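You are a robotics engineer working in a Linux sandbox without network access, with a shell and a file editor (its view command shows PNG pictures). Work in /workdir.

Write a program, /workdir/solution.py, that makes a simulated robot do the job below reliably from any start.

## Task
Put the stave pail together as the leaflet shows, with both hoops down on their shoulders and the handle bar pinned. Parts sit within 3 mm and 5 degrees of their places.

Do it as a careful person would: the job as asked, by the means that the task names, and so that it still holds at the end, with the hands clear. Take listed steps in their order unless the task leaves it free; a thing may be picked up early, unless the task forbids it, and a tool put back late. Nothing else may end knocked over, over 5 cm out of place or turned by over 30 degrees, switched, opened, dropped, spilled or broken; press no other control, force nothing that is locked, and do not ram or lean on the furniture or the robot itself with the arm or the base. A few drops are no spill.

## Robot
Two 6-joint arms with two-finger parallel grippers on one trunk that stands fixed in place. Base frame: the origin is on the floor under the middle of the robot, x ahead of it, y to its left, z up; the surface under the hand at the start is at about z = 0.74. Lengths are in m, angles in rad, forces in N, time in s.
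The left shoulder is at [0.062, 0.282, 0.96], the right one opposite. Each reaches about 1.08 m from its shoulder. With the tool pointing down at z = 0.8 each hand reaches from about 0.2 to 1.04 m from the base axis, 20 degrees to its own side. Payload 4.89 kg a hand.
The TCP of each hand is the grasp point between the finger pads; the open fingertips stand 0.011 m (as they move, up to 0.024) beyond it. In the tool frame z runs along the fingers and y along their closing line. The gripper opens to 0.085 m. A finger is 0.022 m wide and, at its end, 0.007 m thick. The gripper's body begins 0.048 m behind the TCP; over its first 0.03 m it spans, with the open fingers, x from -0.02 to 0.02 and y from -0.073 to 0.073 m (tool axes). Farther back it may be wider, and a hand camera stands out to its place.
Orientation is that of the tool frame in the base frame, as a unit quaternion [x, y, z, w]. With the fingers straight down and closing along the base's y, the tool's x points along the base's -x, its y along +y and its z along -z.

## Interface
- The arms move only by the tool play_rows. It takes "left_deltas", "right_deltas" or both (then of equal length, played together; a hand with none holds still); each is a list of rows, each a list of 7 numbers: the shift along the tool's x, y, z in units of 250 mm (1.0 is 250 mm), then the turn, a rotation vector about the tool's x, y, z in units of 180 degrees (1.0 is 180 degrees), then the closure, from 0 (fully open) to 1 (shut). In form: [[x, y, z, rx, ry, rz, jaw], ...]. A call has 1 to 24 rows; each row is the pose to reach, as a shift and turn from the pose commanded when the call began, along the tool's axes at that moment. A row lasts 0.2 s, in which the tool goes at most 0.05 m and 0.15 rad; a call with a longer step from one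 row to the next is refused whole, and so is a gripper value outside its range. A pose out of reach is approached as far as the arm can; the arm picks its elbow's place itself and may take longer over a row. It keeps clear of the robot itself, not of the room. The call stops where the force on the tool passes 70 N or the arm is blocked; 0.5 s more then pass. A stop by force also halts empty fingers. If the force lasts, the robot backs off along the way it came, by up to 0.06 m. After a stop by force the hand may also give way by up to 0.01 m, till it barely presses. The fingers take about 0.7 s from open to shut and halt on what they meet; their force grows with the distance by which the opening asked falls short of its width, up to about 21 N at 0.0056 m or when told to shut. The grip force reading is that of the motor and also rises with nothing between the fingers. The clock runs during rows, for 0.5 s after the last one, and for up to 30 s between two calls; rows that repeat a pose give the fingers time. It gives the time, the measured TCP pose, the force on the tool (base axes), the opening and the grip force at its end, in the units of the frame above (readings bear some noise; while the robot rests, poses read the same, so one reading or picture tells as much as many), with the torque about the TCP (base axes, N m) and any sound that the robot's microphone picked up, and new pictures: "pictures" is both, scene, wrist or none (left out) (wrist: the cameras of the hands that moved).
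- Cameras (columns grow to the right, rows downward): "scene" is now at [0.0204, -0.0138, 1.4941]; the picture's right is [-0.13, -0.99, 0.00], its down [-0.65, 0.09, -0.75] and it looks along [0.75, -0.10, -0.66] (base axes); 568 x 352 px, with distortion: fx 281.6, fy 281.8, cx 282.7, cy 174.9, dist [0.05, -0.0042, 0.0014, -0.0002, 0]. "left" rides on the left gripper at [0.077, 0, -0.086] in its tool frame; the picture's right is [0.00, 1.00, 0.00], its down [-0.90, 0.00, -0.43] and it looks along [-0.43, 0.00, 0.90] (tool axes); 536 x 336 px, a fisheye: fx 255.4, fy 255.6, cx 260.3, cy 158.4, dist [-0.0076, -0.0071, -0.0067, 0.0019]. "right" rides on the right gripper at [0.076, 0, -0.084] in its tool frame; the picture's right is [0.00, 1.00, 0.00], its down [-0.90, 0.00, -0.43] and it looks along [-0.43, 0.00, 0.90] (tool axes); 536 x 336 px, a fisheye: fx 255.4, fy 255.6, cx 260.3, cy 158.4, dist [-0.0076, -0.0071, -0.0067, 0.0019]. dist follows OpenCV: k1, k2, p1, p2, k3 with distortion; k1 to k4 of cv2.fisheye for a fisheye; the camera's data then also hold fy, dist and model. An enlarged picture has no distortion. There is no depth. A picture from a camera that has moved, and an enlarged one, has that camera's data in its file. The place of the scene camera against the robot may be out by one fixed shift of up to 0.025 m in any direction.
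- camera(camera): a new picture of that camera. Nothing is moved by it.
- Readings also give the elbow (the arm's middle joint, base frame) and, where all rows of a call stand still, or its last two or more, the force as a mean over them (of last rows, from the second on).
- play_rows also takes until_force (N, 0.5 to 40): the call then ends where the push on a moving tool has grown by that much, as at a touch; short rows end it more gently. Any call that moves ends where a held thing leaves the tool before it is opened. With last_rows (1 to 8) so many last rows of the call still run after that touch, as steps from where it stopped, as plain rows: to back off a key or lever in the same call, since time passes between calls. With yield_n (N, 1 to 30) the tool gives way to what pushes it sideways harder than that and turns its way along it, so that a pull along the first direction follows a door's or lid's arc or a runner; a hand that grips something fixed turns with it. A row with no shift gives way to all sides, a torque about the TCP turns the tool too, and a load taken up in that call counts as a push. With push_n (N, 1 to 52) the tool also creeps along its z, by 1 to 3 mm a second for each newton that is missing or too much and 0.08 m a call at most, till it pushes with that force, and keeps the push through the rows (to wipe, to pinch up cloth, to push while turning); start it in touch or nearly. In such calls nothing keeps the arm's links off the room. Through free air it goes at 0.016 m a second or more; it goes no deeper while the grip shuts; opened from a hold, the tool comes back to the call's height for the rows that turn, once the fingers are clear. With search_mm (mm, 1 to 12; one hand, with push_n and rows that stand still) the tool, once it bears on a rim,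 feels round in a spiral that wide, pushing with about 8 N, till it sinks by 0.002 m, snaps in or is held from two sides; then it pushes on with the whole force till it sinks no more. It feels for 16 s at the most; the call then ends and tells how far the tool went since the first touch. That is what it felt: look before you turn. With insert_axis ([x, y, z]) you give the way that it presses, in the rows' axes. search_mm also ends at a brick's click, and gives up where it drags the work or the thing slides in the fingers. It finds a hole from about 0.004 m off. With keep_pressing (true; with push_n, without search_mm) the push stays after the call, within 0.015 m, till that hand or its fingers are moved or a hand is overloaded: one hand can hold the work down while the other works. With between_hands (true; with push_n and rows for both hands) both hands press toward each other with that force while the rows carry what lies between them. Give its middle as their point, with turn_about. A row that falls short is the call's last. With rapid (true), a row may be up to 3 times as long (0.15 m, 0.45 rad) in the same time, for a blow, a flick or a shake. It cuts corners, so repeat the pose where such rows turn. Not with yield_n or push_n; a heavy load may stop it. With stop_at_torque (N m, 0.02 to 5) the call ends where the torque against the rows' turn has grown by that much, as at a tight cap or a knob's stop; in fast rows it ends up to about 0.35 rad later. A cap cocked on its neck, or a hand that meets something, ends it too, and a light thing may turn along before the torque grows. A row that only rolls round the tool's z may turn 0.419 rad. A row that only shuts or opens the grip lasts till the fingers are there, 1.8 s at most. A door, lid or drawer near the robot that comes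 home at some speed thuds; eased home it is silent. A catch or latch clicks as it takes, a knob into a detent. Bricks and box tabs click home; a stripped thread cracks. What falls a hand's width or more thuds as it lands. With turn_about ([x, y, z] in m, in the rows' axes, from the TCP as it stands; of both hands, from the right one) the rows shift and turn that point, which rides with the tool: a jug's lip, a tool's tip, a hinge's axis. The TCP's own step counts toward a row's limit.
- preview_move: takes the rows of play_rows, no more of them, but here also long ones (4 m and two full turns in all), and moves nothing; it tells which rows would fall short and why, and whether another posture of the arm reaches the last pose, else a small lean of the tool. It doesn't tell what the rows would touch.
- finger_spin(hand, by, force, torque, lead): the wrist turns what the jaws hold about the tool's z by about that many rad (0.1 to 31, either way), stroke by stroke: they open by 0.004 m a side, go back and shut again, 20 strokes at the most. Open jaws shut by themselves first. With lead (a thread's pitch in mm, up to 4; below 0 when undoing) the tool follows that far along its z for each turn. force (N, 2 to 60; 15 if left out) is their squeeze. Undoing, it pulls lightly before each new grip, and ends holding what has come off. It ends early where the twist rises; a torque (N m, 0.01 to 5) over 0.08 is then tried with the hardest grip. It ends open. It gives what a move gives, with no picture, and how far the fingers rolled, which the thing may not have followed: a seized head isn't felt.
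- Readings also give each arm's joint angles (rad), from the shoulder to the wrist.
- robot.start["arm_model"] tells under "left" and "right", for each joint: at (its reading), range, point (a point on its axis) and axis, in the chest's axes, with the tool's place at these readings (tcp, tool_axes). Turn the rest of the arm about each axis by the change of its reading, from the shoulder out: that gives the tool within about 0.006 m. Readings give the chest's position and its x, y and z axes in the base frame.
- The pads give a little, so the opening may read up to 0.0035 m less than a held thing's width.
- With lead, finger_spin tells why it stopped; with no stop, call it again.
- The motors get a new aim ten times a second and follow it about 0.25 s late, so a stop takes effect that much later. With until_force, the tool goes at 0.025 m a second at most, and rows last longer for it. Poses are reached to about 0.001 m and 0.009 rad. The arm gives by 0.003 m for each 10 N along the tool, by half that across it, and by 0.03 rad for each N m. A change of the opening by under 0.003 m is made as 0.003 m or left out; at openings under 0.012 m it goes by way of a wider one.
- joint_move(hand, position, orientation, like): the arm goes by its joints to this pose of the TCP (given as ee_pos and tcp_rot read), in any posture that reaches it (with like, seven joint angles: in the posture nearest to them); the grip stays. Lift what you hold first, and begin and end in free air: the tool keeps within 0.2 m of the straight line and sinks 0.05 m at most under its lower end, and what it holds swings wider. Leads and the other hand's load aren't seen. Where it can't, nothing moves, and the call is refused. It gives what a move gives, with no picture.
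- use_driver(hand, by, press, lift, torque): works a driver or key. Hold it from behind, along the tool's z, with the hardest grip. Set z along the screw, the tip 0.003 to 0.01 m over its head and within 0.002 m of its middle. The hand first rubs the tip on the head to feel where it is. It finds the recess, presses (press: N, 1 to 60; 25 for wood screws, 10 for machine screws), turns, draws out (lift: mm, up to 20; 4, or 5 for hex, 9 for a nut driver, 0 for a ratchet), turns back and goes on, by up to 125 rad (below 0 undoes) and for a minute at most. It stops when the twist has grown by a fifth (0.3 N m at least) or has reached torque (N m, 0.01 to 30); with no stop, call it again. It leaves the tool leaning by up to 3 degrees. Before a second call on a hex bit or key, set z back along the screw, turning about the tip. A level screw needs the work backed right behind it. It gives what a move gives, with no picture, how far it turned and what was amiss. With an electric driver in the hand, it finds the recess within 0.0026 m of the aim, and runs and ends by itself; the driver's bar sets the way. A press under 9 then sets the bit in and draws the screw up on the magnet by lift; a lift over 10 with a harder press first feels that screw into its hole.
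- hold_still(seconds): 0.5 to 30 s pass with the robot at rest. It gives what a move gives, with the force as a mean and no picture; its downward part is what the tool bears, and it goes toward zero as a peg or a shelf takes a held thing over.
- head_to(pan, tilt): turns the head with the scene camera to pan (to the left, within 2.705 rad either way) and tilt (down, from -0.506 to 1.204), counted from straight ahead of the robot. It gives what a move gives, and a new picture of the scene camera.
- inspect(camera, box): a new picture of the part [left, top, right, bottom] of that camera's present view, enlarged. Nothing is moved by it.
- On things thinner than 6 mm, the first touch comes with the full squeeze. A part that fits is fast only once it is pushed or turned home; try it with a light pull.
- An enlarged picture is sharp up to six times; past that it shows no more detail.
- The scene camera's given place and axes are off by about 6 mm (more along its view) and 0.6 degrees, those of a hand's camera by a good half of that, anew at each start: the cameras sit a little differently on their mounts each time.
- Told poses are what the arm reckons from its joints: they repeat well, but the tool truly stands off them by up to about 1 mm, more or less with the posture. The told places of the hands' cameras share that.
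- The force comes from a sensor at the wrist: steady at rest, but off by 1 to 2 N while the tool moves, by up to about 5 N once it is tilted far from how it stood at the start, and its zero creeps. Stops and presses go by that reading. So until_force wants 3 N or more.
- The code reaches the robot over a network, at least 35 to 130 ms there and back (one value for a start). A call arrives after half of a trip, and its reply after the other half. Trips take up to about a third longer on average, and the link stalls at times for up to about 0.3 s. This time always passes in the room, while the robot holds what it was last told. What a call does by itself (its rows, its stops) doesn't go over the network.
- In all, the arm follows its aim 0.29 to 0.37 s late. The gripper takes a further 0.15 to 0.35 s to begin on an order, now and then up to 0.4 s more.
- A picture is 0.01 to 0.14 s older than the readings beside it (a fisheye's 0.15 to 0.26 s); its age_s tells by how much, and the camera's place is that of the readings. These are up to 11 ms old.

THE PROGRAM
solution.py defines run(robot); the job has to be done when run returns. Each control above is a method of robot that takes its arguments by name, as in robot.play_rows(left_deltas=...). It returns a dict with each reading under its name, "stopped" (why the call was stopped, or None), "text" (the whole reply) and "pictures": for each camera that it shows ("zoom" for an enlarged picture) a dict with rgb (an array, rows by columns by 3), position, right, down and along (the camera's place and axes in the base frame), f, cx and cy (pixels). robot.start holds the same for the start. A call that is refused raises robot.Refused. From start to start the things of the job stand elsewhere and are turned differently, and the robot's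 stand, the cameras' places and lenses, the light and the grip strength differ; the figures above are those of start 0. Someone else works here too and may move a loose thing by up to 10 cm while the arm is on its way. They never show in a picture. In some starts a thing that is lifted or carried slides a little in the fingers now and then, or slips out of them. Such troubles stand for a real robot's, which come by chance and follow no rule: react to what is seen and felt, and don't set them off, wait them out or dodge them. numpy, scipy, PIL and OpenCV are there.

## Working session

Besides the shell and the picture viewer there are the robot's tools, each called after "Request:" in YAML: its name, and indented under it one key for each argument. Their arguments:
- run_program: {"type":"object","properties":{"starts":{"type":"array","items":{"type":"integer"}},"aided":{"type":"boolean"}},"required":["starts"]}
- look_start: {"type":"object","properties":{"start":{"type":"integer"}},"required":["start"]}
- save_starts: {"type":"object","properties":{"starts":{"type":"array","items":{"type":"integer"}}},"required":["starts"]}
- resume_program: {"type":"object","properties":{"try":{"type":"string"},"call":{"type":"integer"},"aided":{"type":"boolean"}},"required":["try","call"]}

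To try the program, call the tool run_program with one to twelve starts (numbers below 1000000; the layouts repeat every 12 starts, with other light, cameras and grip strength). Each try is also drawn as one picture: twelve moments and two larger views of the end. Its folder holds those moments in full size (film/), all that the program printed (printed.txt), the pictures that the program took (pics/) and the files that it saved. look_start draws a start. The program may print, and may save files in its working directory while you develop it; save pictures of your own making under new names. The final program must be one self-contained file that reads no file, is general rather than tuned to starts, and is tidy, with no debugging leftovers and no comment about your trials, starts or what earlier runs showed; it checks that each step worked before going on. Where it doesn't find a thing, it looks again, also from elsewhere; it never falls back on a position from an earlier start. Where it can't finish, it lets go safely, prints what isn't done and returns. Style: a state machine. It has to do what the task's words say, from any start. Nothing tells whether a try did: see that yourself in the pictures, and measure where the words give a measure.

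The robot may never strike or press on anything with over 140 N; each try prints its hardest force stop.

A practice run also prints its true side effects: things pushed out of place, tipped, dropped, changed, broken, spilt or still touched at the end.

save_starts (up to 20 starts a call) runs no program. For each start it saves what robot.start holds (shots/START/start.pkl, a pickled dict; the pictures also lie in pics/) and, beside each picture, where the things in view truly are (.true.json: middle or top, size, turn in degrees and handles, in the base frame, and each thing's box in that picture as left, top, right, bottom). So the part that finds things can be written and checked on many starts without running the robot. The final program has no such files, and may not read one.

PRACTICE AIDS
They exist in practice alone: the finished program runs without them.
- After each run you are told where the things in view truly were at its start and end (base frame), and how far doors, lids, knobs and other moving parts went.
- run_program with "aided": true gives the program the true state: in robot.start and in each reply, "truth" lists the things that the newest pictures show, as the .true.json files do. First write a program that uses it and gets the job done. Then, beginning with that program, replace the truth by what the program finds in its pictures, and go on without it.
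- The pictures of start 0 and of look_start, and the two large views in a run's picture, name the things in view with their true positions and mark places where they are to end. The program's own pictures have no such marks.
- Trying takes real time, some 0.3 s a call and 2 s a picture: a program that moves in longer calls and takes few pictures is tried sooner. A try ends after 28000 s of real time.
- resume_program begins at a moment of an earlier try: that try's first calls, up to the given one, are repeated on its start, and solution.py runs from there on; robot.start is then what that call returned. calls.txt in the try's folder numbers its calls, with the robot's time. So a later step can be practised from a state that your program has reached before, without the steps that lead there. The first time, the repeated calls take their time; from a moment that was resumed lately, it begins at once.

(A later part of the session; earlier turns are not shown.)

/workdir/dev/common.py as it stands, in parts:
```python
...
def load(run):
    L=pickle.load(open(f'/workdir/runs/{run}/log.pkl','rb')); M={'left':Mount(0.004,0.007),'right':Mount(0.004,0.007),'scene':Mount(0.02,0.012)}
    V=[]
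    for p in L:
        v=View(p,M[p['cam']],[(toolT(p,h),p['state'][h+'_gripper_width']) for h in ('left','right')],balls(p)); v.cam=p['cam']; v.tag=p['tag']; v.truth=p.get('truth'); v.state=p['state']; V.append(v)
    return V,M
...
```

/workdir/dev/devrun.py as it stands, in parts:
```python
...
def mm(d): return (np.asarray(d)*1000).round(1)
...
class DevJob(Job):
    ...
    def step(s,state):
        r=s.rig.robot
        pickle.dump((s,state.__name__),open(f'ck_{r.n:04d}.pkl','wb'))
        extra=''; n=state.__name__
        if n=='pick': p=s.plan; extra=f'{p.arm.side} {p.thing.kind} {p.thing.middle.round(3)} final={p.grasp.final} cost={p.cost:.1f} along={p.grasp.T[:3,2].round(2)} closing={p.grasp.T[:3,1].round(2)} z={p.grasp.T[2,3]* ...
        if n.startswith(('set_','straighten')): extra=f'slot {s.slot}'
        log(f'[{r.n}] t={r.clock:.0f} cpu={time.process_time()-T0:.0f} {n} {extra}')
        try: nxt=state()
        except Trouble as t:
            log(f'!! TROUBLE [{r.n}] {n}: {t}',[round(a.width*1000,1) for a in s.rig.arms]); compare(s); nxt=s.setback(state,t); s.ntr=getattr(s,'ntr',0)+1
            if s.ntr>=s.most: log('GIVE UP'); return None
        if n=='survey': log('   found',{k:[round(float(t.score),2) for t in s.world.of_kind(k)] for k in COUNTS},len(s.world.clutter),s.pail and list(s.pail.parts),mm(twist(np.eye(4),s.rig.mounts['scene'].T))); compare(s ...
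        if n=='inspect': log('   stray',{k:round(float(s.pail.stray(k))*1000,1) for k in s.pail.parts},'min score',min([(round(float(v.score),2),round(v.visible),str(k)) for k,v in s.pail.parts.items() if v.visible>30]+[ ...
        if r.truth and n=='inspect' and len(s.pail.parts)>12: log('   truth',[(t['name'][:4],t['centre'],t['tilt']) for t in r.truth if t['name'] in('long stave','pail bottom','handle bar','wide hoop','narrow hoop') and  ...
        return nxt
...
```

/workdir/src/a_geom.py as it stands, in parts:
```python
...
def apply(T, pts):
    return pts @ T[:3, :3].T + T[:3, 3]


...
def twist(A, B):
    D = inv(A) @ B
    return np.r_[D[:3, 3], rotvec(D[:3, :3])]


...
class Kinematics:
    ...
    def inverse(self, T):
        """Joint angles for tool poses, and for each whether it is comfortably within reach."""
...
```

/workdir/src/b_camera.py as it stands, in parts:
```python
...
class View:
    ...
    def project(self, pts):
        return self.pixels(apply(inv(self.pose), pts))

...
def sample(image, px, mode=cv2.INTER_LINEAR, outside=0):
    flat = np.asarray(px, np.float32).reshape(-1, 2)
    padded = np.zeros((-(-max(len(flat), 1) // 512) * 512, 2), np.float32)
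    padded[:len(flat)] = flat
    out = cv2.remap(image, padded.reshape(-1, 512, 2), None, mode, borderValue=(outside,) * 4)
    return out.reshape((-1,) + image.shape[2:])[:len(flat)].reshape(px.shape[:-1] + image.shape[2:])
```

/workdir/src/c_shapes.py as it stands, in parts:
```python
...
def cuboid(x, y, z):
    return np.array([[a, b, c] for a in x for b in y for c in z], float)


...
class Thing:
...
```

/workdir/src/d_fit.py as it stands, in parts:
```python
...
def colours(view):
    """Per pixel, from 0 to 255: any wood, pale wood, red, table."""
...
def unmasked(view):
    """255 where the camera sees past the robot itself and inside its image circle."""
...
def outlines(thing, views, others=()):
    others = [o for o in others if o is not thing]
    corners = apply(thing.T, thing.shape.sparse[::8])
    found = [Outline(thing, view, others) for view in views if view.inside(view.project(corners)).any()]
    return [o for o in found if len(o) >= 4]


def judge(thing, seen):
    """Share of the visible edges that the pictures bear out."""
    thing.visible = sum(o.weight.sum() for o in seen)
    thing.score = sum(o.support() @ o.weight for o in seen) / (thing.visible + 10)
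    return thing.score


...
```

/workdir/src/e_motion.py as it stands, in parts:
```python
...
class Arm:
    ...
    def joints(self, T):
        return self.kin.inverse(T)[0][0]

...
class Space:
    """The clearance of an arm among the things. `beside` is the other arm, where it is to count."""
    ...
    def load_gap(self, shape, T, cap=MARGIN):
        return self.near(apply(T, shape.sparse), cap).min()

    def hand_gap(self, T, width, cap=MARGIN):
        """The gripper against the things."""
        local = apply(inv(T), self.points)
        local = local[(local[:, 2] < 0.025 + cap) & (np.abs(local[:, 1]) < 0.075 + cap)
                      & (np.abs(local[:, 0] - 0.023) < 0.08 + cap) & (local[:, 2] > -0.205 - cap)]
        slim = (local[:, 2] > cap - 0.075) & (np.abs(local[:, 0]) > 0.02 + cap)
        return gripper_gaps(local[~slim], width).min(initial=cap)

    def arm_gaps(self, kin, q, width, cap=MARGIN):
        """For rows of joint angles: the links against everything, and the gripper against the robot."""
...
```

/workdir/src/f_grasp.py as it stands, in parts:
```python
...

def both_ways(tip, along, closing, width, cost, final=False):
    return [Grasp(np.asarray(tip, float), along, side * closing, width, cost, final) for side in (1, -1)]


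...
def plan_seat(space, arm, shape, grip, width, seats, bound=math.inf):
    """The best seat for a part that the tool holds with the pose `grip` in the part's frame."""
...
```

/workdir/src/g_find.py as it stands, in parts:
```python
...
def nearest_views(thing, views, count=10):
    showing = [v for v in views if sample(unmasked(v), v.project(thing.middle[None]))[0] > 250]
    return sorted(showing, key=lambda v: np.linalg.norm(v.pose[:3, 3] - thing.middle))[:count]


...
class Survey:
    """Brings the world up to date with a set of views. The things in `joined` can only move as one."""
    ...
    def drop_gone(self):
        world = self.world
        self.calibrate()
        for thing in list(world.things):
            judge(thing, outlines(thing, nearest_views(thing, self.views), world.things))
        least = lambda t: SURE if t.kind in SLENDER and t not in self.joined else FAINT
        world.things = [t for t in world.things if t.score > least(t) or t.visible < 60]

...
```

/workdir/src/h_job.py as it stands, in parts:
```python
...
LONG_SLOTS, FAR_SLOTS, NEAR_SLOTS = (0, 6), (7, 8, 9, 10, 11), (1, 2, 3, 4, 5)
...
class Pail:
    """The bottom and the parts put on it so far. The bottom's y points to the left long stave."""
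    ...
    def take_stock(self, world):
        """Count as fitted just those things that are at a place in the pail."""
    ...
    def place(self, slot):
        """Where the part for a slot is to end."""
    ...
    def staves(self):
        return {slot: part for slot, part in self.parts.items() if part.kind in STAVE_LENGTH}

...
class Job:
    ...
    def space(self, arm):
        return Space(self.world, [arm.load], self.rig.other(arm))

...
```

```bash
cd /workdir; for f in runs/0{27,30}_*/log.txt; do echo $f; grep -A6 "pick .* \(short\|long\).*final=False" $f | grep "pick\|closed\|TROUBLE" | cut -c1-190 | sed 's/t=[0-9]* cpu=[0-9]* //; s/final=False//; s/park=//' ; done; grep -h "TROUBLE" runs/030_start28/log.txt runs/030_start30/log.txt runs/030_start24/log.txt | cut -c1-140
```

```text
runs/027_start14/log.txt
[88] pick left long [0.892 0.397 0.746]  cost=8.6 along=[0. 1. 0.] closing=[-1. -0. -0.] z=100 open=58 False
runs/027_start17/log.txt
[65] pick left long [0.583 0.274 0.748]  cost=6.5 along=[-0.   -0.97 -0.26] closing=[1. 0. 0.] z=136 open=58 False
[101] pick left long [ 0.581 -0.095  0.747]  cost=6.6 along=[0. 1. 0.] closing=[-1. -0. -0.] z=100 open=58 False
runs/027_start20/log.txt
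[87] pick left long [0.775 0.509 0.746]  cost=6.6 along=[0.   0.97 0.26] closing=[-1. -0. -0.] z=64 open=60 False
[331] pick right short [ 0.779 -0.002  0.749]  cost=5.7 along=[-0.   -0.97  0.26] closing=[1. 0. 0.] z=49 open=60 False
runs/027_start22/log.txt
[88] pick right long [ 0.892 -0.195  0.754]  cost=6.2 along=[ 0.    0.97 -0.26] closing=[-1. -0. -0.] z=106 open=58 False
runs/030_start24/log.txt
[112] pick right long [ 0.845 -0.19   0.745]  cost=6.9 along=[0.   0.97 0.26] closing=[1. 0. 0.] z=49 open=60 False
[1008] pick right short [ 0.798 -0.153  0.748]  cost=8.5 along=[0.34 0.94 0.  ] closing=[-0.94  0.34 -0.  ] z=108 open=57 False
[1013] pick right short [ 0.796 -0.153  0.753]  cost=8.3 along=[-0. -1.  0.] closing=[1. 0. 0.] z=30 open=61 False
runs/030_start25/log.txt
[152] pick right long [0.764 0.195 0.762]  cost=6.0 along=[-0. -1.  0.] closing=[-1. -0. -0.] z=100 open=58 False
runs/030_start28/log.txt
[53] pick left long [0.803 0.349 0.75 ]  cost=6.4 along=[0.   0.97 0.26] closing=[-1. -0. -0.] z=64 open=60 False
[220] pick right long [ 0.742 -0.207  0.749]  cost=6.6 along=[-0.   -0.97 -0.26] closing=[-1. -0. -0.] z=28 open=61 False
runs/030_start30/log.txt
[85] pick right long [ 0.616 -0.342  0.753]  cost=6.0 along=[ 0.    0.97 -0.26] closing=[-1. -0. -0.] z=76 open=60 False
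[123] pick left long [0.798 0.142 0.757]  cost=9.2 along=[ 0.5  -0.87  0.  ] closing=[-0.87 -0.5  -0.  ] z=8 open=59 False
!! TROUBLE [132] pick: the fingers did not close on the long stave [59.2, 51.2]
[198] pick left long [0.795 0.148 0.759]  cost=7.0 along=[1. 0. 0.] closing=[-0. -1. -0.] z=20 open=36 False
[840] pick right short [ 0.761 -0.048  0.758]  cost=5.7 along=[-1.  0.  0.] closing=[-0. -1. -0.] z=20 open=36 False
[883] pick left short [0.782 0.057 0.758]  cost=7.1 along=[-0.32 -0.88  0.34] closing=[ 0.94 -0.34  0.  ] z=0 open=60 False
!! TROUBLE [892] pick: the fingers did not close on the short stave [60.5, 27.5]
[958] pick right short [0.915 0.02  0.747]  cost=8.7 along=[0.32 0.88 0.34] closing=[-0.94  0.34 -0.  ] z=0 open=53 False
[963] pick right short [0.912 0.019 0.748]  cost=11.9 along=[-0.16 -0.93  0.34] closing=[ 0.98 -0.17  0.  ] z=0 open=48 False
!! TROUBLE [972] pick: the fingers did not close on the short stave [85.1, 48.3]
[1110] pick left short [0.776 0.051 0.748]  cost=6.3 along=[-0.   -0.87  0.5 ] closing=[1. 0. 0.] z=-3 open=61 False
[1151] pick left short [0.823 0.032 0.747]  cost=6.1 along=[0.   0.97 0.26] closing=[-1. -0. -0.] z=49 open=60 False
!! TROUBLE [551] inspect: a short stave is not in its place [19.2, 19.2]
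!! TROUBLE [700] carry: the handle bar can't be fitted as it is held [30.0, 40.0]
!! TROUBLE [132] pick: the fingers did not close on the long stave [59.2, 51.2]
!! TROUBLE [335] set_stave: the stave is not down in the groove [27.5, 10.2]
!! TROUBLE [507] set_stave: the short stave is not seen in the hand [10.2, 19.2]
!! TROUBLE [606] carry: the short stave can't be fitted as it is held [10.2, 85.1]
!! TROUBLE [746] carry: stopped in row 5 (right hand): the held thing left the tool; the commanded pose is now the measured one [19.2, 0.0]
!! TROUBLE [892] pick: the fingers did not close on the short stave [60.5, 27.5]
!! TROUBLE [972] pick: the fingers did not close on the short stave [85.1, 48.3]
!! TROUBLE [1191] choose: no short stave can be reached [51.2, 19.2]
!! TROUBLE [1256] choose: no short stave can be reached [85.1, 84.8]
!! TROUBLE [1321] choose: no short stave can be reached [85.1, 84.8]
!! TROUBLE [1386] choose: no short stave can be reached [85.1, 84.8]
!! TROUBLE [1451] choose: no short stave can be reached [85.1, 84.8]
!! TROUBLE [1516] choose: no short stave can be reached [85.1, 84.8]
!! TROUBLE [1581] choose: no short stave can be reached [85.1, 84.8]
!! TROUBLE [414] carry: the short stave has shifted in the hand [10.5, 18.7]
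!! TROUBLE [541] carry: the short stave has shifted in the hand [10.5, 85.3]
!! TROUBLE [669] carry: the short stave has shifted in the hand [10.5, 85.3]
!! TROUBLE [801] set_stave: the stave is not down in the groove [10.5, 85.3]
!! TROUBLE [1053] choose: no short stave can be reached [18.7, 52.7]
!! TROUBLE [1118] choose: no short stave can be reached [85.3, 85.3]
!! TROUBLE [1183] choose: no short stave can be reached [85.3, 85.3]
!! TROUBLE [1248] choose: no short stave can be reached [85.3, 85.3]
!! TROUBLE [1313] choose: no short stave can be reached [85.3, 85.3]
!! TROUBLE [1378] choose: no short stave can be reached [85.3, 85.3]
!! TROUBLE [1443] choose: no short stave can be reached [85.3, 85.3]
```

```bash
cd /workdir; sed -n '/^\[688\]/,/^\[703\]/p' runs/030_start28/log.txt | cut -c1-200;  sed -n '/^\[524\]/,/^\[551\].*survey/p' runs/030_start28/log.txt | cut -c1-260; cat > dev/t34.py <<'E'
import sys; sys.path.insert(0,'/workdir/dev')
from devrun import *
job,name=pickle.load(open('/workdir/runs/030_start28/ck_0700.pkl','rb'))
print(name)
arm=job.arm; g=job.plan.grasp
print(mm(twist(g.T,inv(arm.grip))),arm.width)
seats=job.seats(); print(len(seats),[(s.helper.arm.side,round(s.cost,1)) for s in seats])
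sp=Space(job.world,[arm.load])
for grip in (g.T,inv(arm.grip)):
  for seat in seats:
    tools=seat.way@grip; q,ok=arm.kin.inverse(tools)
    if seat.helper.arm is not arm and ok.all():
        st=seat.helper.stance
        print(seat.helper.arm.side,[ (round(st.space.arm_gaps(arm.kin,arm.joints(T),arm.width)[0]*1000,1),round(st.space.hand_gap(T,arm.width)*1000,1)) for T in tools], mm([sp.hand_gap(T,arm.width) for T in tools]),mm(sp.hand_gap(tools[-1],arm.width+RELEASE)),mm(sp.load_gap(arm.load.shape,seat.way[0])),mm(sp.arm_gaps(arm.kin,q,arm.width)))
  print(plan_seat(sp,arm,arm.load.shape,grip,arm.width,seats))
E
OMP_NUM_THREADS=1 python dev/t34.py
```

```text
[688] t=1040 cpu=260 choose 
[688] t=1040 cpu=261 pick left bar [ 0.571 -0.004  0.747] final=True cost=1.1 along=[ 0.34  0.   -0.94] closing=[0. 1. 0.] z=21 open=50 park=False
   adj 693 3 views bar [ 0.4 -0.3 -0.   0.   0.  -1.8] s=0.86 v=450
   adj 700 3 views bar [ -0.6  -0.2  -0.9 -13.4   7.5   2.8] s=0.88 v=384
[700] t=1057 cpu=261 carry 
!! TROUBLE [700] carry: the handle bar can't be fitted as it is held [30.0, 40.0]
[700] t=1057 cpu=262 recover 
[703] t=1057 cpu=262 park 
[524] t=800 cpu=208 choose 
[524] t=800 cpu=208 pick left short [0.885 0.071 0.8  ] final=True cost=1.3 along=[ 0.  0. -1.] closing=[-0. -1. -0.] z=117 open=30 park=False
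   adj 529 3 views short [-0.3 -0.4 -0.  -0.  -0.   1.1] s=0.84 v=184
   adj 536 3 views short [ 0.   0.   0.1  0.8 -0.4 -3.5] s=0.80 v=129
[536] t=814 cpu=209 carry 
   adj 541 3 views bottom [ 0.1 -0.  -0.  -0.   0.  -3.1] s=0.47 v=218
   adj 541 3 views short [-0.1 -0.   0.4 -3.2 -0.7  0.4] s=0.73 v=233 | bottom [ 0.3 -0.  -0.   0.   0.   0.1] s=0.56 v=218
[542] t=824 cpu=211 set_stave slot 2
   adj 546 3 views bottom [-0.2  0.1  0.  -0.   0.  -0.6] s=0.53 v=186
   adj 546 3 views short [ 0.1  0.   0.4 -3.3  1.8 -7.7] s=0.60 v=159 | bottom [ 0.1 -0.1 -0.   0.   0.   1.4] s=0.64 v=184
   down True [ 0.7  0.6  0.5  3.2 -0.9 25.4]
[548] t=832 cpu=211 inspect 
   adj 551 3 views bottom [-0.2  0.1 -0.   0.   0.   0.2] s=0.57 v=230
   adj 551 3 views long [ 0.1 -0.   0.  -0.5 -1.   1.9] s=0.65 v=183 | long [-0.  -0.1 -0.  -1.   1.1 -1.8] s=0.58 v=144 | short [-0.   0.1 -0.  -2.6 -0.8  5.3] s=0.57 v=65
!! TROUBLE [551] inspect: a short stave is not in its place [19.2, 19.2]
   stray {6: 0.5, 0: 0.3, 11: 0.8, 7: 0.7, 10: 1.7, 9: 1.0, 8: 0.3, 1: 0.6, 5: 1.1, 4: 0.4, 2: 0.5} min score (0.25, 61, '10') {}
[551] t=832 cpu=212 recover 
[551] t=832 cpu=212 survey 
recover
[-1.   0.6  0.  -4.5 -5.6 12.2] 0.03
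30 [('left', np.float64(0.1)), ('left', np.float64(0.2)), ('left', np.float64(0.2)), ('right', np.float64(0.2)), ('right', np.float64(0.2)), ('left', np.float64(0.2)), ('left', np.float64(0.3)), ('right', np.float64(0.3)), ('left', np.float64(0.3)), ('left', np.float64(0.3)), ('right', np.float64(0.7)), ('left', np.float64(0.8)), ('left', np.float64(0.8)), ('right', np.float64(2.1)), ('left', np.float64(2.2)), ('left', np.float64(0.1)), ('left', np.float64(0.2)), ('left', np.float64(0.2)), ('right', np.float64(0.2)), ('right', np.float64(0.2)), ('left', np.float64(0.2)), ('left', np.float64(0.3)), ('right', np.float64(0.3)), ('left', np.float64(0.3)), ('left', np.float64(0.3)), ('right', np.float64(0.7)), ('left', np.float64(0.8)), ('left', np.float64(0.8)), ('right', np.float64(2.1)), ('left', np.float64(2.2))]
right [(np.float64(25.0), np.float64(25.0)), (np.float64(25.0), np.float64(25.0)), (np.float64(25.0), np.float64(-19.4))] [25.  25.   5.8] 7.2 15.4 [25. 25. 25.]
right [(np.float64(25.0), np.float64(25.0)), (np.float64(25.0), np.float64(25.0)), (np.float64(25.0), np.float64(3.9))] [25.  25.   5.8] 7.2 15.4 [25. 25. 25.]
right [(np.float64(25.0), np.float64(25.0)), (np.float64(25.0), np.float64(25.0)), (np.float64(25.0), np.float64(-8.0))] [25.  25.   5.8] 7.2 15.4 [25. 25. 25.]
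right [(np.float64(25.0), np.float64(25.0)), (np.float64(25.0), np.float64(25.0)), (np.float64(25.0), np.float64(3.9))] [25.  25.   5.8] 7.2 15.4 [25. 25. 25.]
right [(np.float64(25.0), np.float64(25.0)), (np.float64(25.0), np.float64(25.0)), (np.float64(25.0), np.float64(-7.0))] [25.  25.   5.8] 7.2 15.4 [25. 25. 25.]
<f_grasp.Choice object at 0x7fa097e87350>
right [(np.float64(25.0), np.float64(25.0)), (np.float64(25.0), np.float64(25.0)), (np.float64(25.0), np.float64(-19.4))] [25.  25.   4.8] 6.2 15.4 [25. 25. 25.]
right [(np.float64(25.0), np.float64(25.0)), (np.float64(25.0), np.float64(25.0)), (np.float64(25.0), np.float64(2.7))] [25.  25.   4.8] 6.2 15.4 [25. 25. 25.]
right [(np.float64(25.0), np.float64(25.0)), (np.float64(25.0), np.float64(25.0)), (np.float64(25.0), np.float64(-7.8))] [25.  25.   4.8] 6.2 15.4 [25. 25. 25.]
right [(np.float64(25.0), np.float64(25.0)), (np.float64(25.0), np.float64(25.0)), (np.float64(25.0), np.float64(2.7))] [25.  25.   4.8] 6.2 15.4 [25. 25. 25.]
right [(np.float64(25.0), np.float64(25.0)), (np.float64(25.0), np.float64(25.0)), (np.float64(25.0), np.float64(-7.4))] [25.  25.   4.8] 6.2 15.4 [25. 25. 25.]
None
```

```bash
cd /workdir; cat > dev/t35.py <<'E'
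import sys; sys.path.insert(0,'/workdir/dev')
from devrun import *
for f in 'runs/027_start17/survey_0535 runs/027_start20/survey_0481 runs/027_start20/survey_0642 runs/030_start24/survey_0483 runs/030_start24/survey_1113 runs/030_start25/survey_0696 runs/030_start28/survey_0602 runs/030_start28/survey_0759 runs/030_start30/survey_0810 runs/030_start30/survey_1251'.split():
    w,views,joined=pickle.load(open('/workdir/'+f+'.pkl','rb'))
    s=Survey(w,views,joined); all_=list(w.things); s.drop_gone()
    print(f[5:],' '.join(f'{t.kind[0]}{t.score:.2f}/{t.visible:.0f}' for t in joined),'| leaflet',[f'{t.score:.2f}/{t.visible:.0f}' for t in all_ if t.kind=='leaflet'],'dropped',[(t.kind,round(float(t.score),2)) for t in all_ if t not in w.things])
    # imagined staves in the empty slots
    p=Pail(joined[0]); p.take_stock(w); out=[]
    for slot in FAR_SLOTS+NEAR_SLOTS:
        if slot not in p.parts:
            t=Thing('short',p.place(slot)); judge(t,outlines(t,nearest_views(t,views),w.things)); out.append(f'{slot}:{t.score:.2f}/{t.visible:.0f}')
    print('      empty',out,flush=True)
E
OMP_NUM_THREADS=1 python dev/t35.py
```

```text
027_start17/survey_0535 b0.54/749 l0.59/525 l0.60/578 s0.31/158 s0.43/272 s0.43/236 s0.53/181 s0.53/224 s0.52/381 s0.42/252 s0.58/355 s0.77/240 s0.51/302 w0.60/401 n0.49/474 b0.64/1062 | leaflet ['0.70/1032'] dropped []
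      empty []
027_start20/survey_0481 b0.53/854 l0.59/651 l0.53/821 s0.51/237 s0.41/270 s0.53/280 s0.42/324 s0.33/328 s0.42/335 s0.47/345 s0.48/315 s0.48/310 s0.42/354 w0.46/438 | leaflet ['0.64/947'] dropped []
      empty []
027_start20/survey_0642 b0.57/634 l0.53/490 l0.56/551 s0.43/170 s0.45/231 s0.47/222 s0.49/202 s0.47/217 s0.58/296 s0.54/260 s0.53/243 s0.41/258 s0.43/255 w0.50/419 n0.45/471 b0.45/1010 | leaflet ['0.63/880'] dropped []
      empty []
030_start24/survey_0483 b0.68/1426 l0.61/995 l0.70/872 s0.41/319 s0.48/419 s0.68/436 s0.71/457 | leaflet ['0.58/833'] dropped [('short', 0.19)]
      empty ['9:0.35/364', '1:0.29/646', '2:0.14/692', '3:0.16/631', '4:0.12/694', '5:0.23/649']
030_start24/survey_1113 b0.56/905 l0.61/703 l0.53/747 s0.33/467 s0.53/313 s0.45/374 s0.37/261 s0.41/375 s0.45/537 s0.45/511 s0.52/626 s0.56/616 | leaflet ['0.64/764'] dropped []
      empty ['3:0.41/426']
030_start25/survey_0696 b0.62/1601 l0.60/1050 l0.73/1037 s0.38/321 s0.71/421 s0.78/634 | leaflet ['0.76/285'] dropped []
      empty ['7:0.46/322', '9:0.27/257', '1:0.23/649', '2:0.16/818', '3:0.17/862', '4:0.16/823', '5:0.29/681']
030_start28/survey_0602 b0.55/880 l0.56/699 l0.58/723 s0.36/271 s0.32/428 s0.43/347 s0.55/362 s0.52/487 s0.37/513 s0.47/425 s0.54/555 s0.49/614 | leaflet ['0.71/978'] dropped []
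      empty ['3:0.40/478']
030_start28/survey_0759 b0.58/800 l0.62/634 l0.60/629 s0.44/285 s0.53/268 s0.58/156 s0.52/256 s0.39/340 s0.50/333 s0.53/262 s0.47/266 s0.41/260 s0.52/283 w0.52/506 n0.43/550 | leaflet ['0.71/1014'] dropped []
      empty []
030_start30/survey_0810 b0.65/1420 l0.68/1017 l0.68/881 s0.46/424 s0.56/405 s0.44/323 s0.36/431 s0.42/363 | leaflet ['0.70/968'] dropped []
      empty ['1:0.30/451', '2:0.15/513', '3:0.14/494', '4:0.16/640', '5:0.19/505']
030_start30/survey_1251 b0.54/958 l0.59/797 l0.56/687 s0.54/419 s0.47/337 s0.45/375 s0.39/369 s0.29/415 s0.60/357 s0.39/425 s0.60/544 s0.58/422 | leaflet ['0.70/683'] dropped []
      empty ['3:0.33/308']
```

```bash
cd /workdir; cat > dev/t36.py <<'E'
import sys; sys.path.insert(0,'/workdir/dev')
from devrun import *
def crown(t,views):
    pts=apply(t.T,cuboid(np.linspace(-11,11,5)*MM,(5*MM,),STAVE_LENGTH[t.kind]-np.array([5,9,13])*MM))
    px=[(v,v.project(pts)) for v in views]
    s=[sample(colours(v),p)[sample(unmasked(v),p)>250][:,[PINE,WOOD]] for v,p in px]
    return np.concatenate(s+[[[255,255]]]).mean(0)/255
for f in 'runs/027_start17/survey_0535 runs/027_start20/survey_0481 runs/030_start24/survey_0483 runs/030_start24/survey_1113 runs/030_start25/survey_0696 runs/030_start28/survey_0602 runs/030_start28/survey_0759 runs/030_start30/survey_0810 runs/030_start30/survey_1251'.split():
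    w,views,joined=pickle.load(open('/workdir/'+f+'.pkl','rb'))
    print(f[5:],' '.join('%.2f'%crown(t,nearest_views(t,views))[0] for t in joined if t.kind in STAVE_LENGTH))
    p=Pail(joined[0]); p.take_stock(w); out=[]
    for slot in FAR_SLOTS+NEAR_SLOTS:
        if slot not in p.parts:
            t=Thing('short',p.place(slot)); out.append(f'{slot}:%.2f'%crown(t,nearest_views(t,views))[0])
    print('      empty',out,flush=True)
for run in ('030_start28','027_start14'):
  cks=sorted(glob.glob(f'/workdir/runs/{run}/ck_*'))
  for c in cks:
    job,name=pickle.load(open(c,'rb'))
    if name in('choose','straighten','recover') and job.pail and len(job.pail.parts)>2:
        a=c.replace('ck_','adj_')
        if not os.path.exists(a): continue
        views=pickle.load(open(a,'rb'))[1]; p=job.pail
        print(c[-8:-4],' '.join('%.2f'%crown(t,views)[0] for t in p.staves.values()),'| empty',' '.join(f'{s}:%.2f'%crown(Thing('short',p.place(s)),views)[0] for s in FAR_SLOTS+NEAR_SLOTS if s not in p.parts))
E
OMP_NUM_THREADS=1 python dev/t36.py
```

```text
027_start17/survey_0535 0.98 0.93 0.82 0.71 0.99 1.00 0.99 0.99 0.98 0.92 0.96 0.98
      empty []
027_start20/survey_0481 0.95 0.95 0.99 0.96 1.00 0.99 1.00 0.96 1.00 0.97 0.99 0.99
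      empty []
030_start24/survey_0483 0.99 0.96 1.00 0.88 1.00 1.00
      empty ['9:0.50', '1:0.42', '2:0.19', '3:0.06', '4:0.18', '5:0.43']
030_start24/survey_1113 0.99 0.98 0.99 1.00 0.98 0.93 1.00 1.00 0.98 1.00 1.00
      empty ['3:0.44']
030_start25/survey_0696 0.93 0.94 0.80 0.87 1.00
      empty ['7:0.44', '9:0.25', '1:0.44', '2:0.22', '3:0.07', '4:0.28', '5:0.62']
030_start28/survey_0602 0.99 0.94 0.95 0.98 0.99 0.99 1.00 0.99 1.00 0.99 0.99
      empty ['3:0.42']
030_start28/survey_0759 0.96 0.99 0.98 1.00 0.99 0.97 0.99 0.98 0.97 0.98 0.99 0.94
      empty []
030_start30/survey_0810 0.99 1.00 1.00 1.00 0.99 0.96 1.00
      empty ['1:0.49', '2:0.27', '3:0.19', '4:0.22', '5:0.39']
030_start30/survey_1251 0.99 1.00 1.00 1.00 1.00 0.99 0.99 1.00 1.00 0.99 0.99
      empty ['3:0.47']
0457 0.65 1.00 0.95 0.67 1.00 1.00 0.91 1.00 | empty 2:0.63 3:0.65 4:0.68 5:0.53
0700 1.00 1.00 1.00 1.00 1.00 1.00 1.00 1.00 1.00 1.00 1.00 1.00 | empty 
0286 1.00 0.42 0.72 1.00 1.00 1.00 0.62 0.80 0.95 | empty 2:0.47 3:0.36 4:0.66
```

```bash
cd /workdir; sed -n 1,84p src/a_geom.py; grep -n "share(\|centred\|SLENDER" src/*.py | cut -c1-170
```

```text
import contextlib
import copy
import functools
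import itertools
import math

import cv2
import numpy as np
from scipy import ndimage, optimize
from scipy.sparse import csgraph
from scipy.spatial import ConvexHull, cKDTree
from scipy.spatial.transform import Rotation

# ---------------------------------------------------------------- geometry

EX, EY, EZ = np.eye(3)
DOWN = np.diag([-1.0, 1.0, -1.0])


def unit(v):
    v = np.asarray(v, float)
    return v / (np.linalg.norm(v, axis=-1, keepdims=True) + 1e-12)


def rot(vec):
    return cv2.Rodrigues(np.asarray(vec, float).reshape(3, 1))[0]


def rotvec(R):
    return Rotation.from_matrix(R).as_rotvec()


def pose(p=(0, 0, 0), R=None):
    T = np.eye(4)
    T[:3, 3] = p
    if R is not None:
        T[:3, :3] = R
    return T


def turned(vec):
    return pose(R=rot(vec))


def inv(T):
    return pose(-T[:3, :3].T @ T[:3, 3], T[:3, :3].T)


def apply(T, pts):
    return pts @ T[:3, :3].T + T[:3, 3]


def shifted(T, d):
    return pose(T[:3, 3] + d, T[:3, :3])


def nudged(T, d):
    """T moved by the twist d (shift, then rotation vector) in its own axes."""
    return T @ pose(d[:3], rot(d[3:]))


def twist(A, B):
    D = inv(A) @ B
    return np.r_[D[:3, 3], rotvec(D[:3, :3])]


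def gap(A, B):
    d = twist(A, B)
    return np.linalg.norm(d[:3]), np.linalg.norm(d[3:])


def between(A, B, t):
    return nudged(A, twist(A, B) * t)


def frame(z, x):
    z = unit(z)
    x = unit(x - z * (x @ z))
    return np.column_stack([x, np.cross(z, x), z])


def heading(a):
    return np.array([math.cos(a), math.sin(a), 0.0])

src/g_find.py:131:def share(thing, views, colour):
src/g_find.py:153:def centred(kind, middle, R):
src/g_find.py:159:SLENDER = ("short", "long", "bar", "pin")
src/g_find.py:171:    thing.T = centred(thing.kind, thing.middle, level).T
src/g_find.py:210:        least = lambda t: SURE if t.kind in SLENDER and t not in self.joined else FAINT
src/g_find.py:257:            hollow = share(ring, nearest_views(ring, self.views), TABLE) > 0.15
src/g_find.py:269:                if share(guesses[0], self.views, WOOD) > 0.75:
src/g_find.py:280:                guesses = [centred(kind, middle, T[:3, :3] @ frame(EX, EY) @ rot(roll * EZ)) for roll in np.radians(rolls)]
src/g_find.py:281:                if share(guesses[0], nearest_views(guesses[0], self.views), WOOD) > 0.75:
src/g_find.py:283:        finds = [self.right_way_round(t) for t in finds if t.score > 0.3 and share(t, nearest_views(t, self.views), PINE) > 0.72]
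src/g_find.py:338:                    guesses = [centred(kind, centre + t * along, frame(along, across) @ rot(roll * EZ))
```

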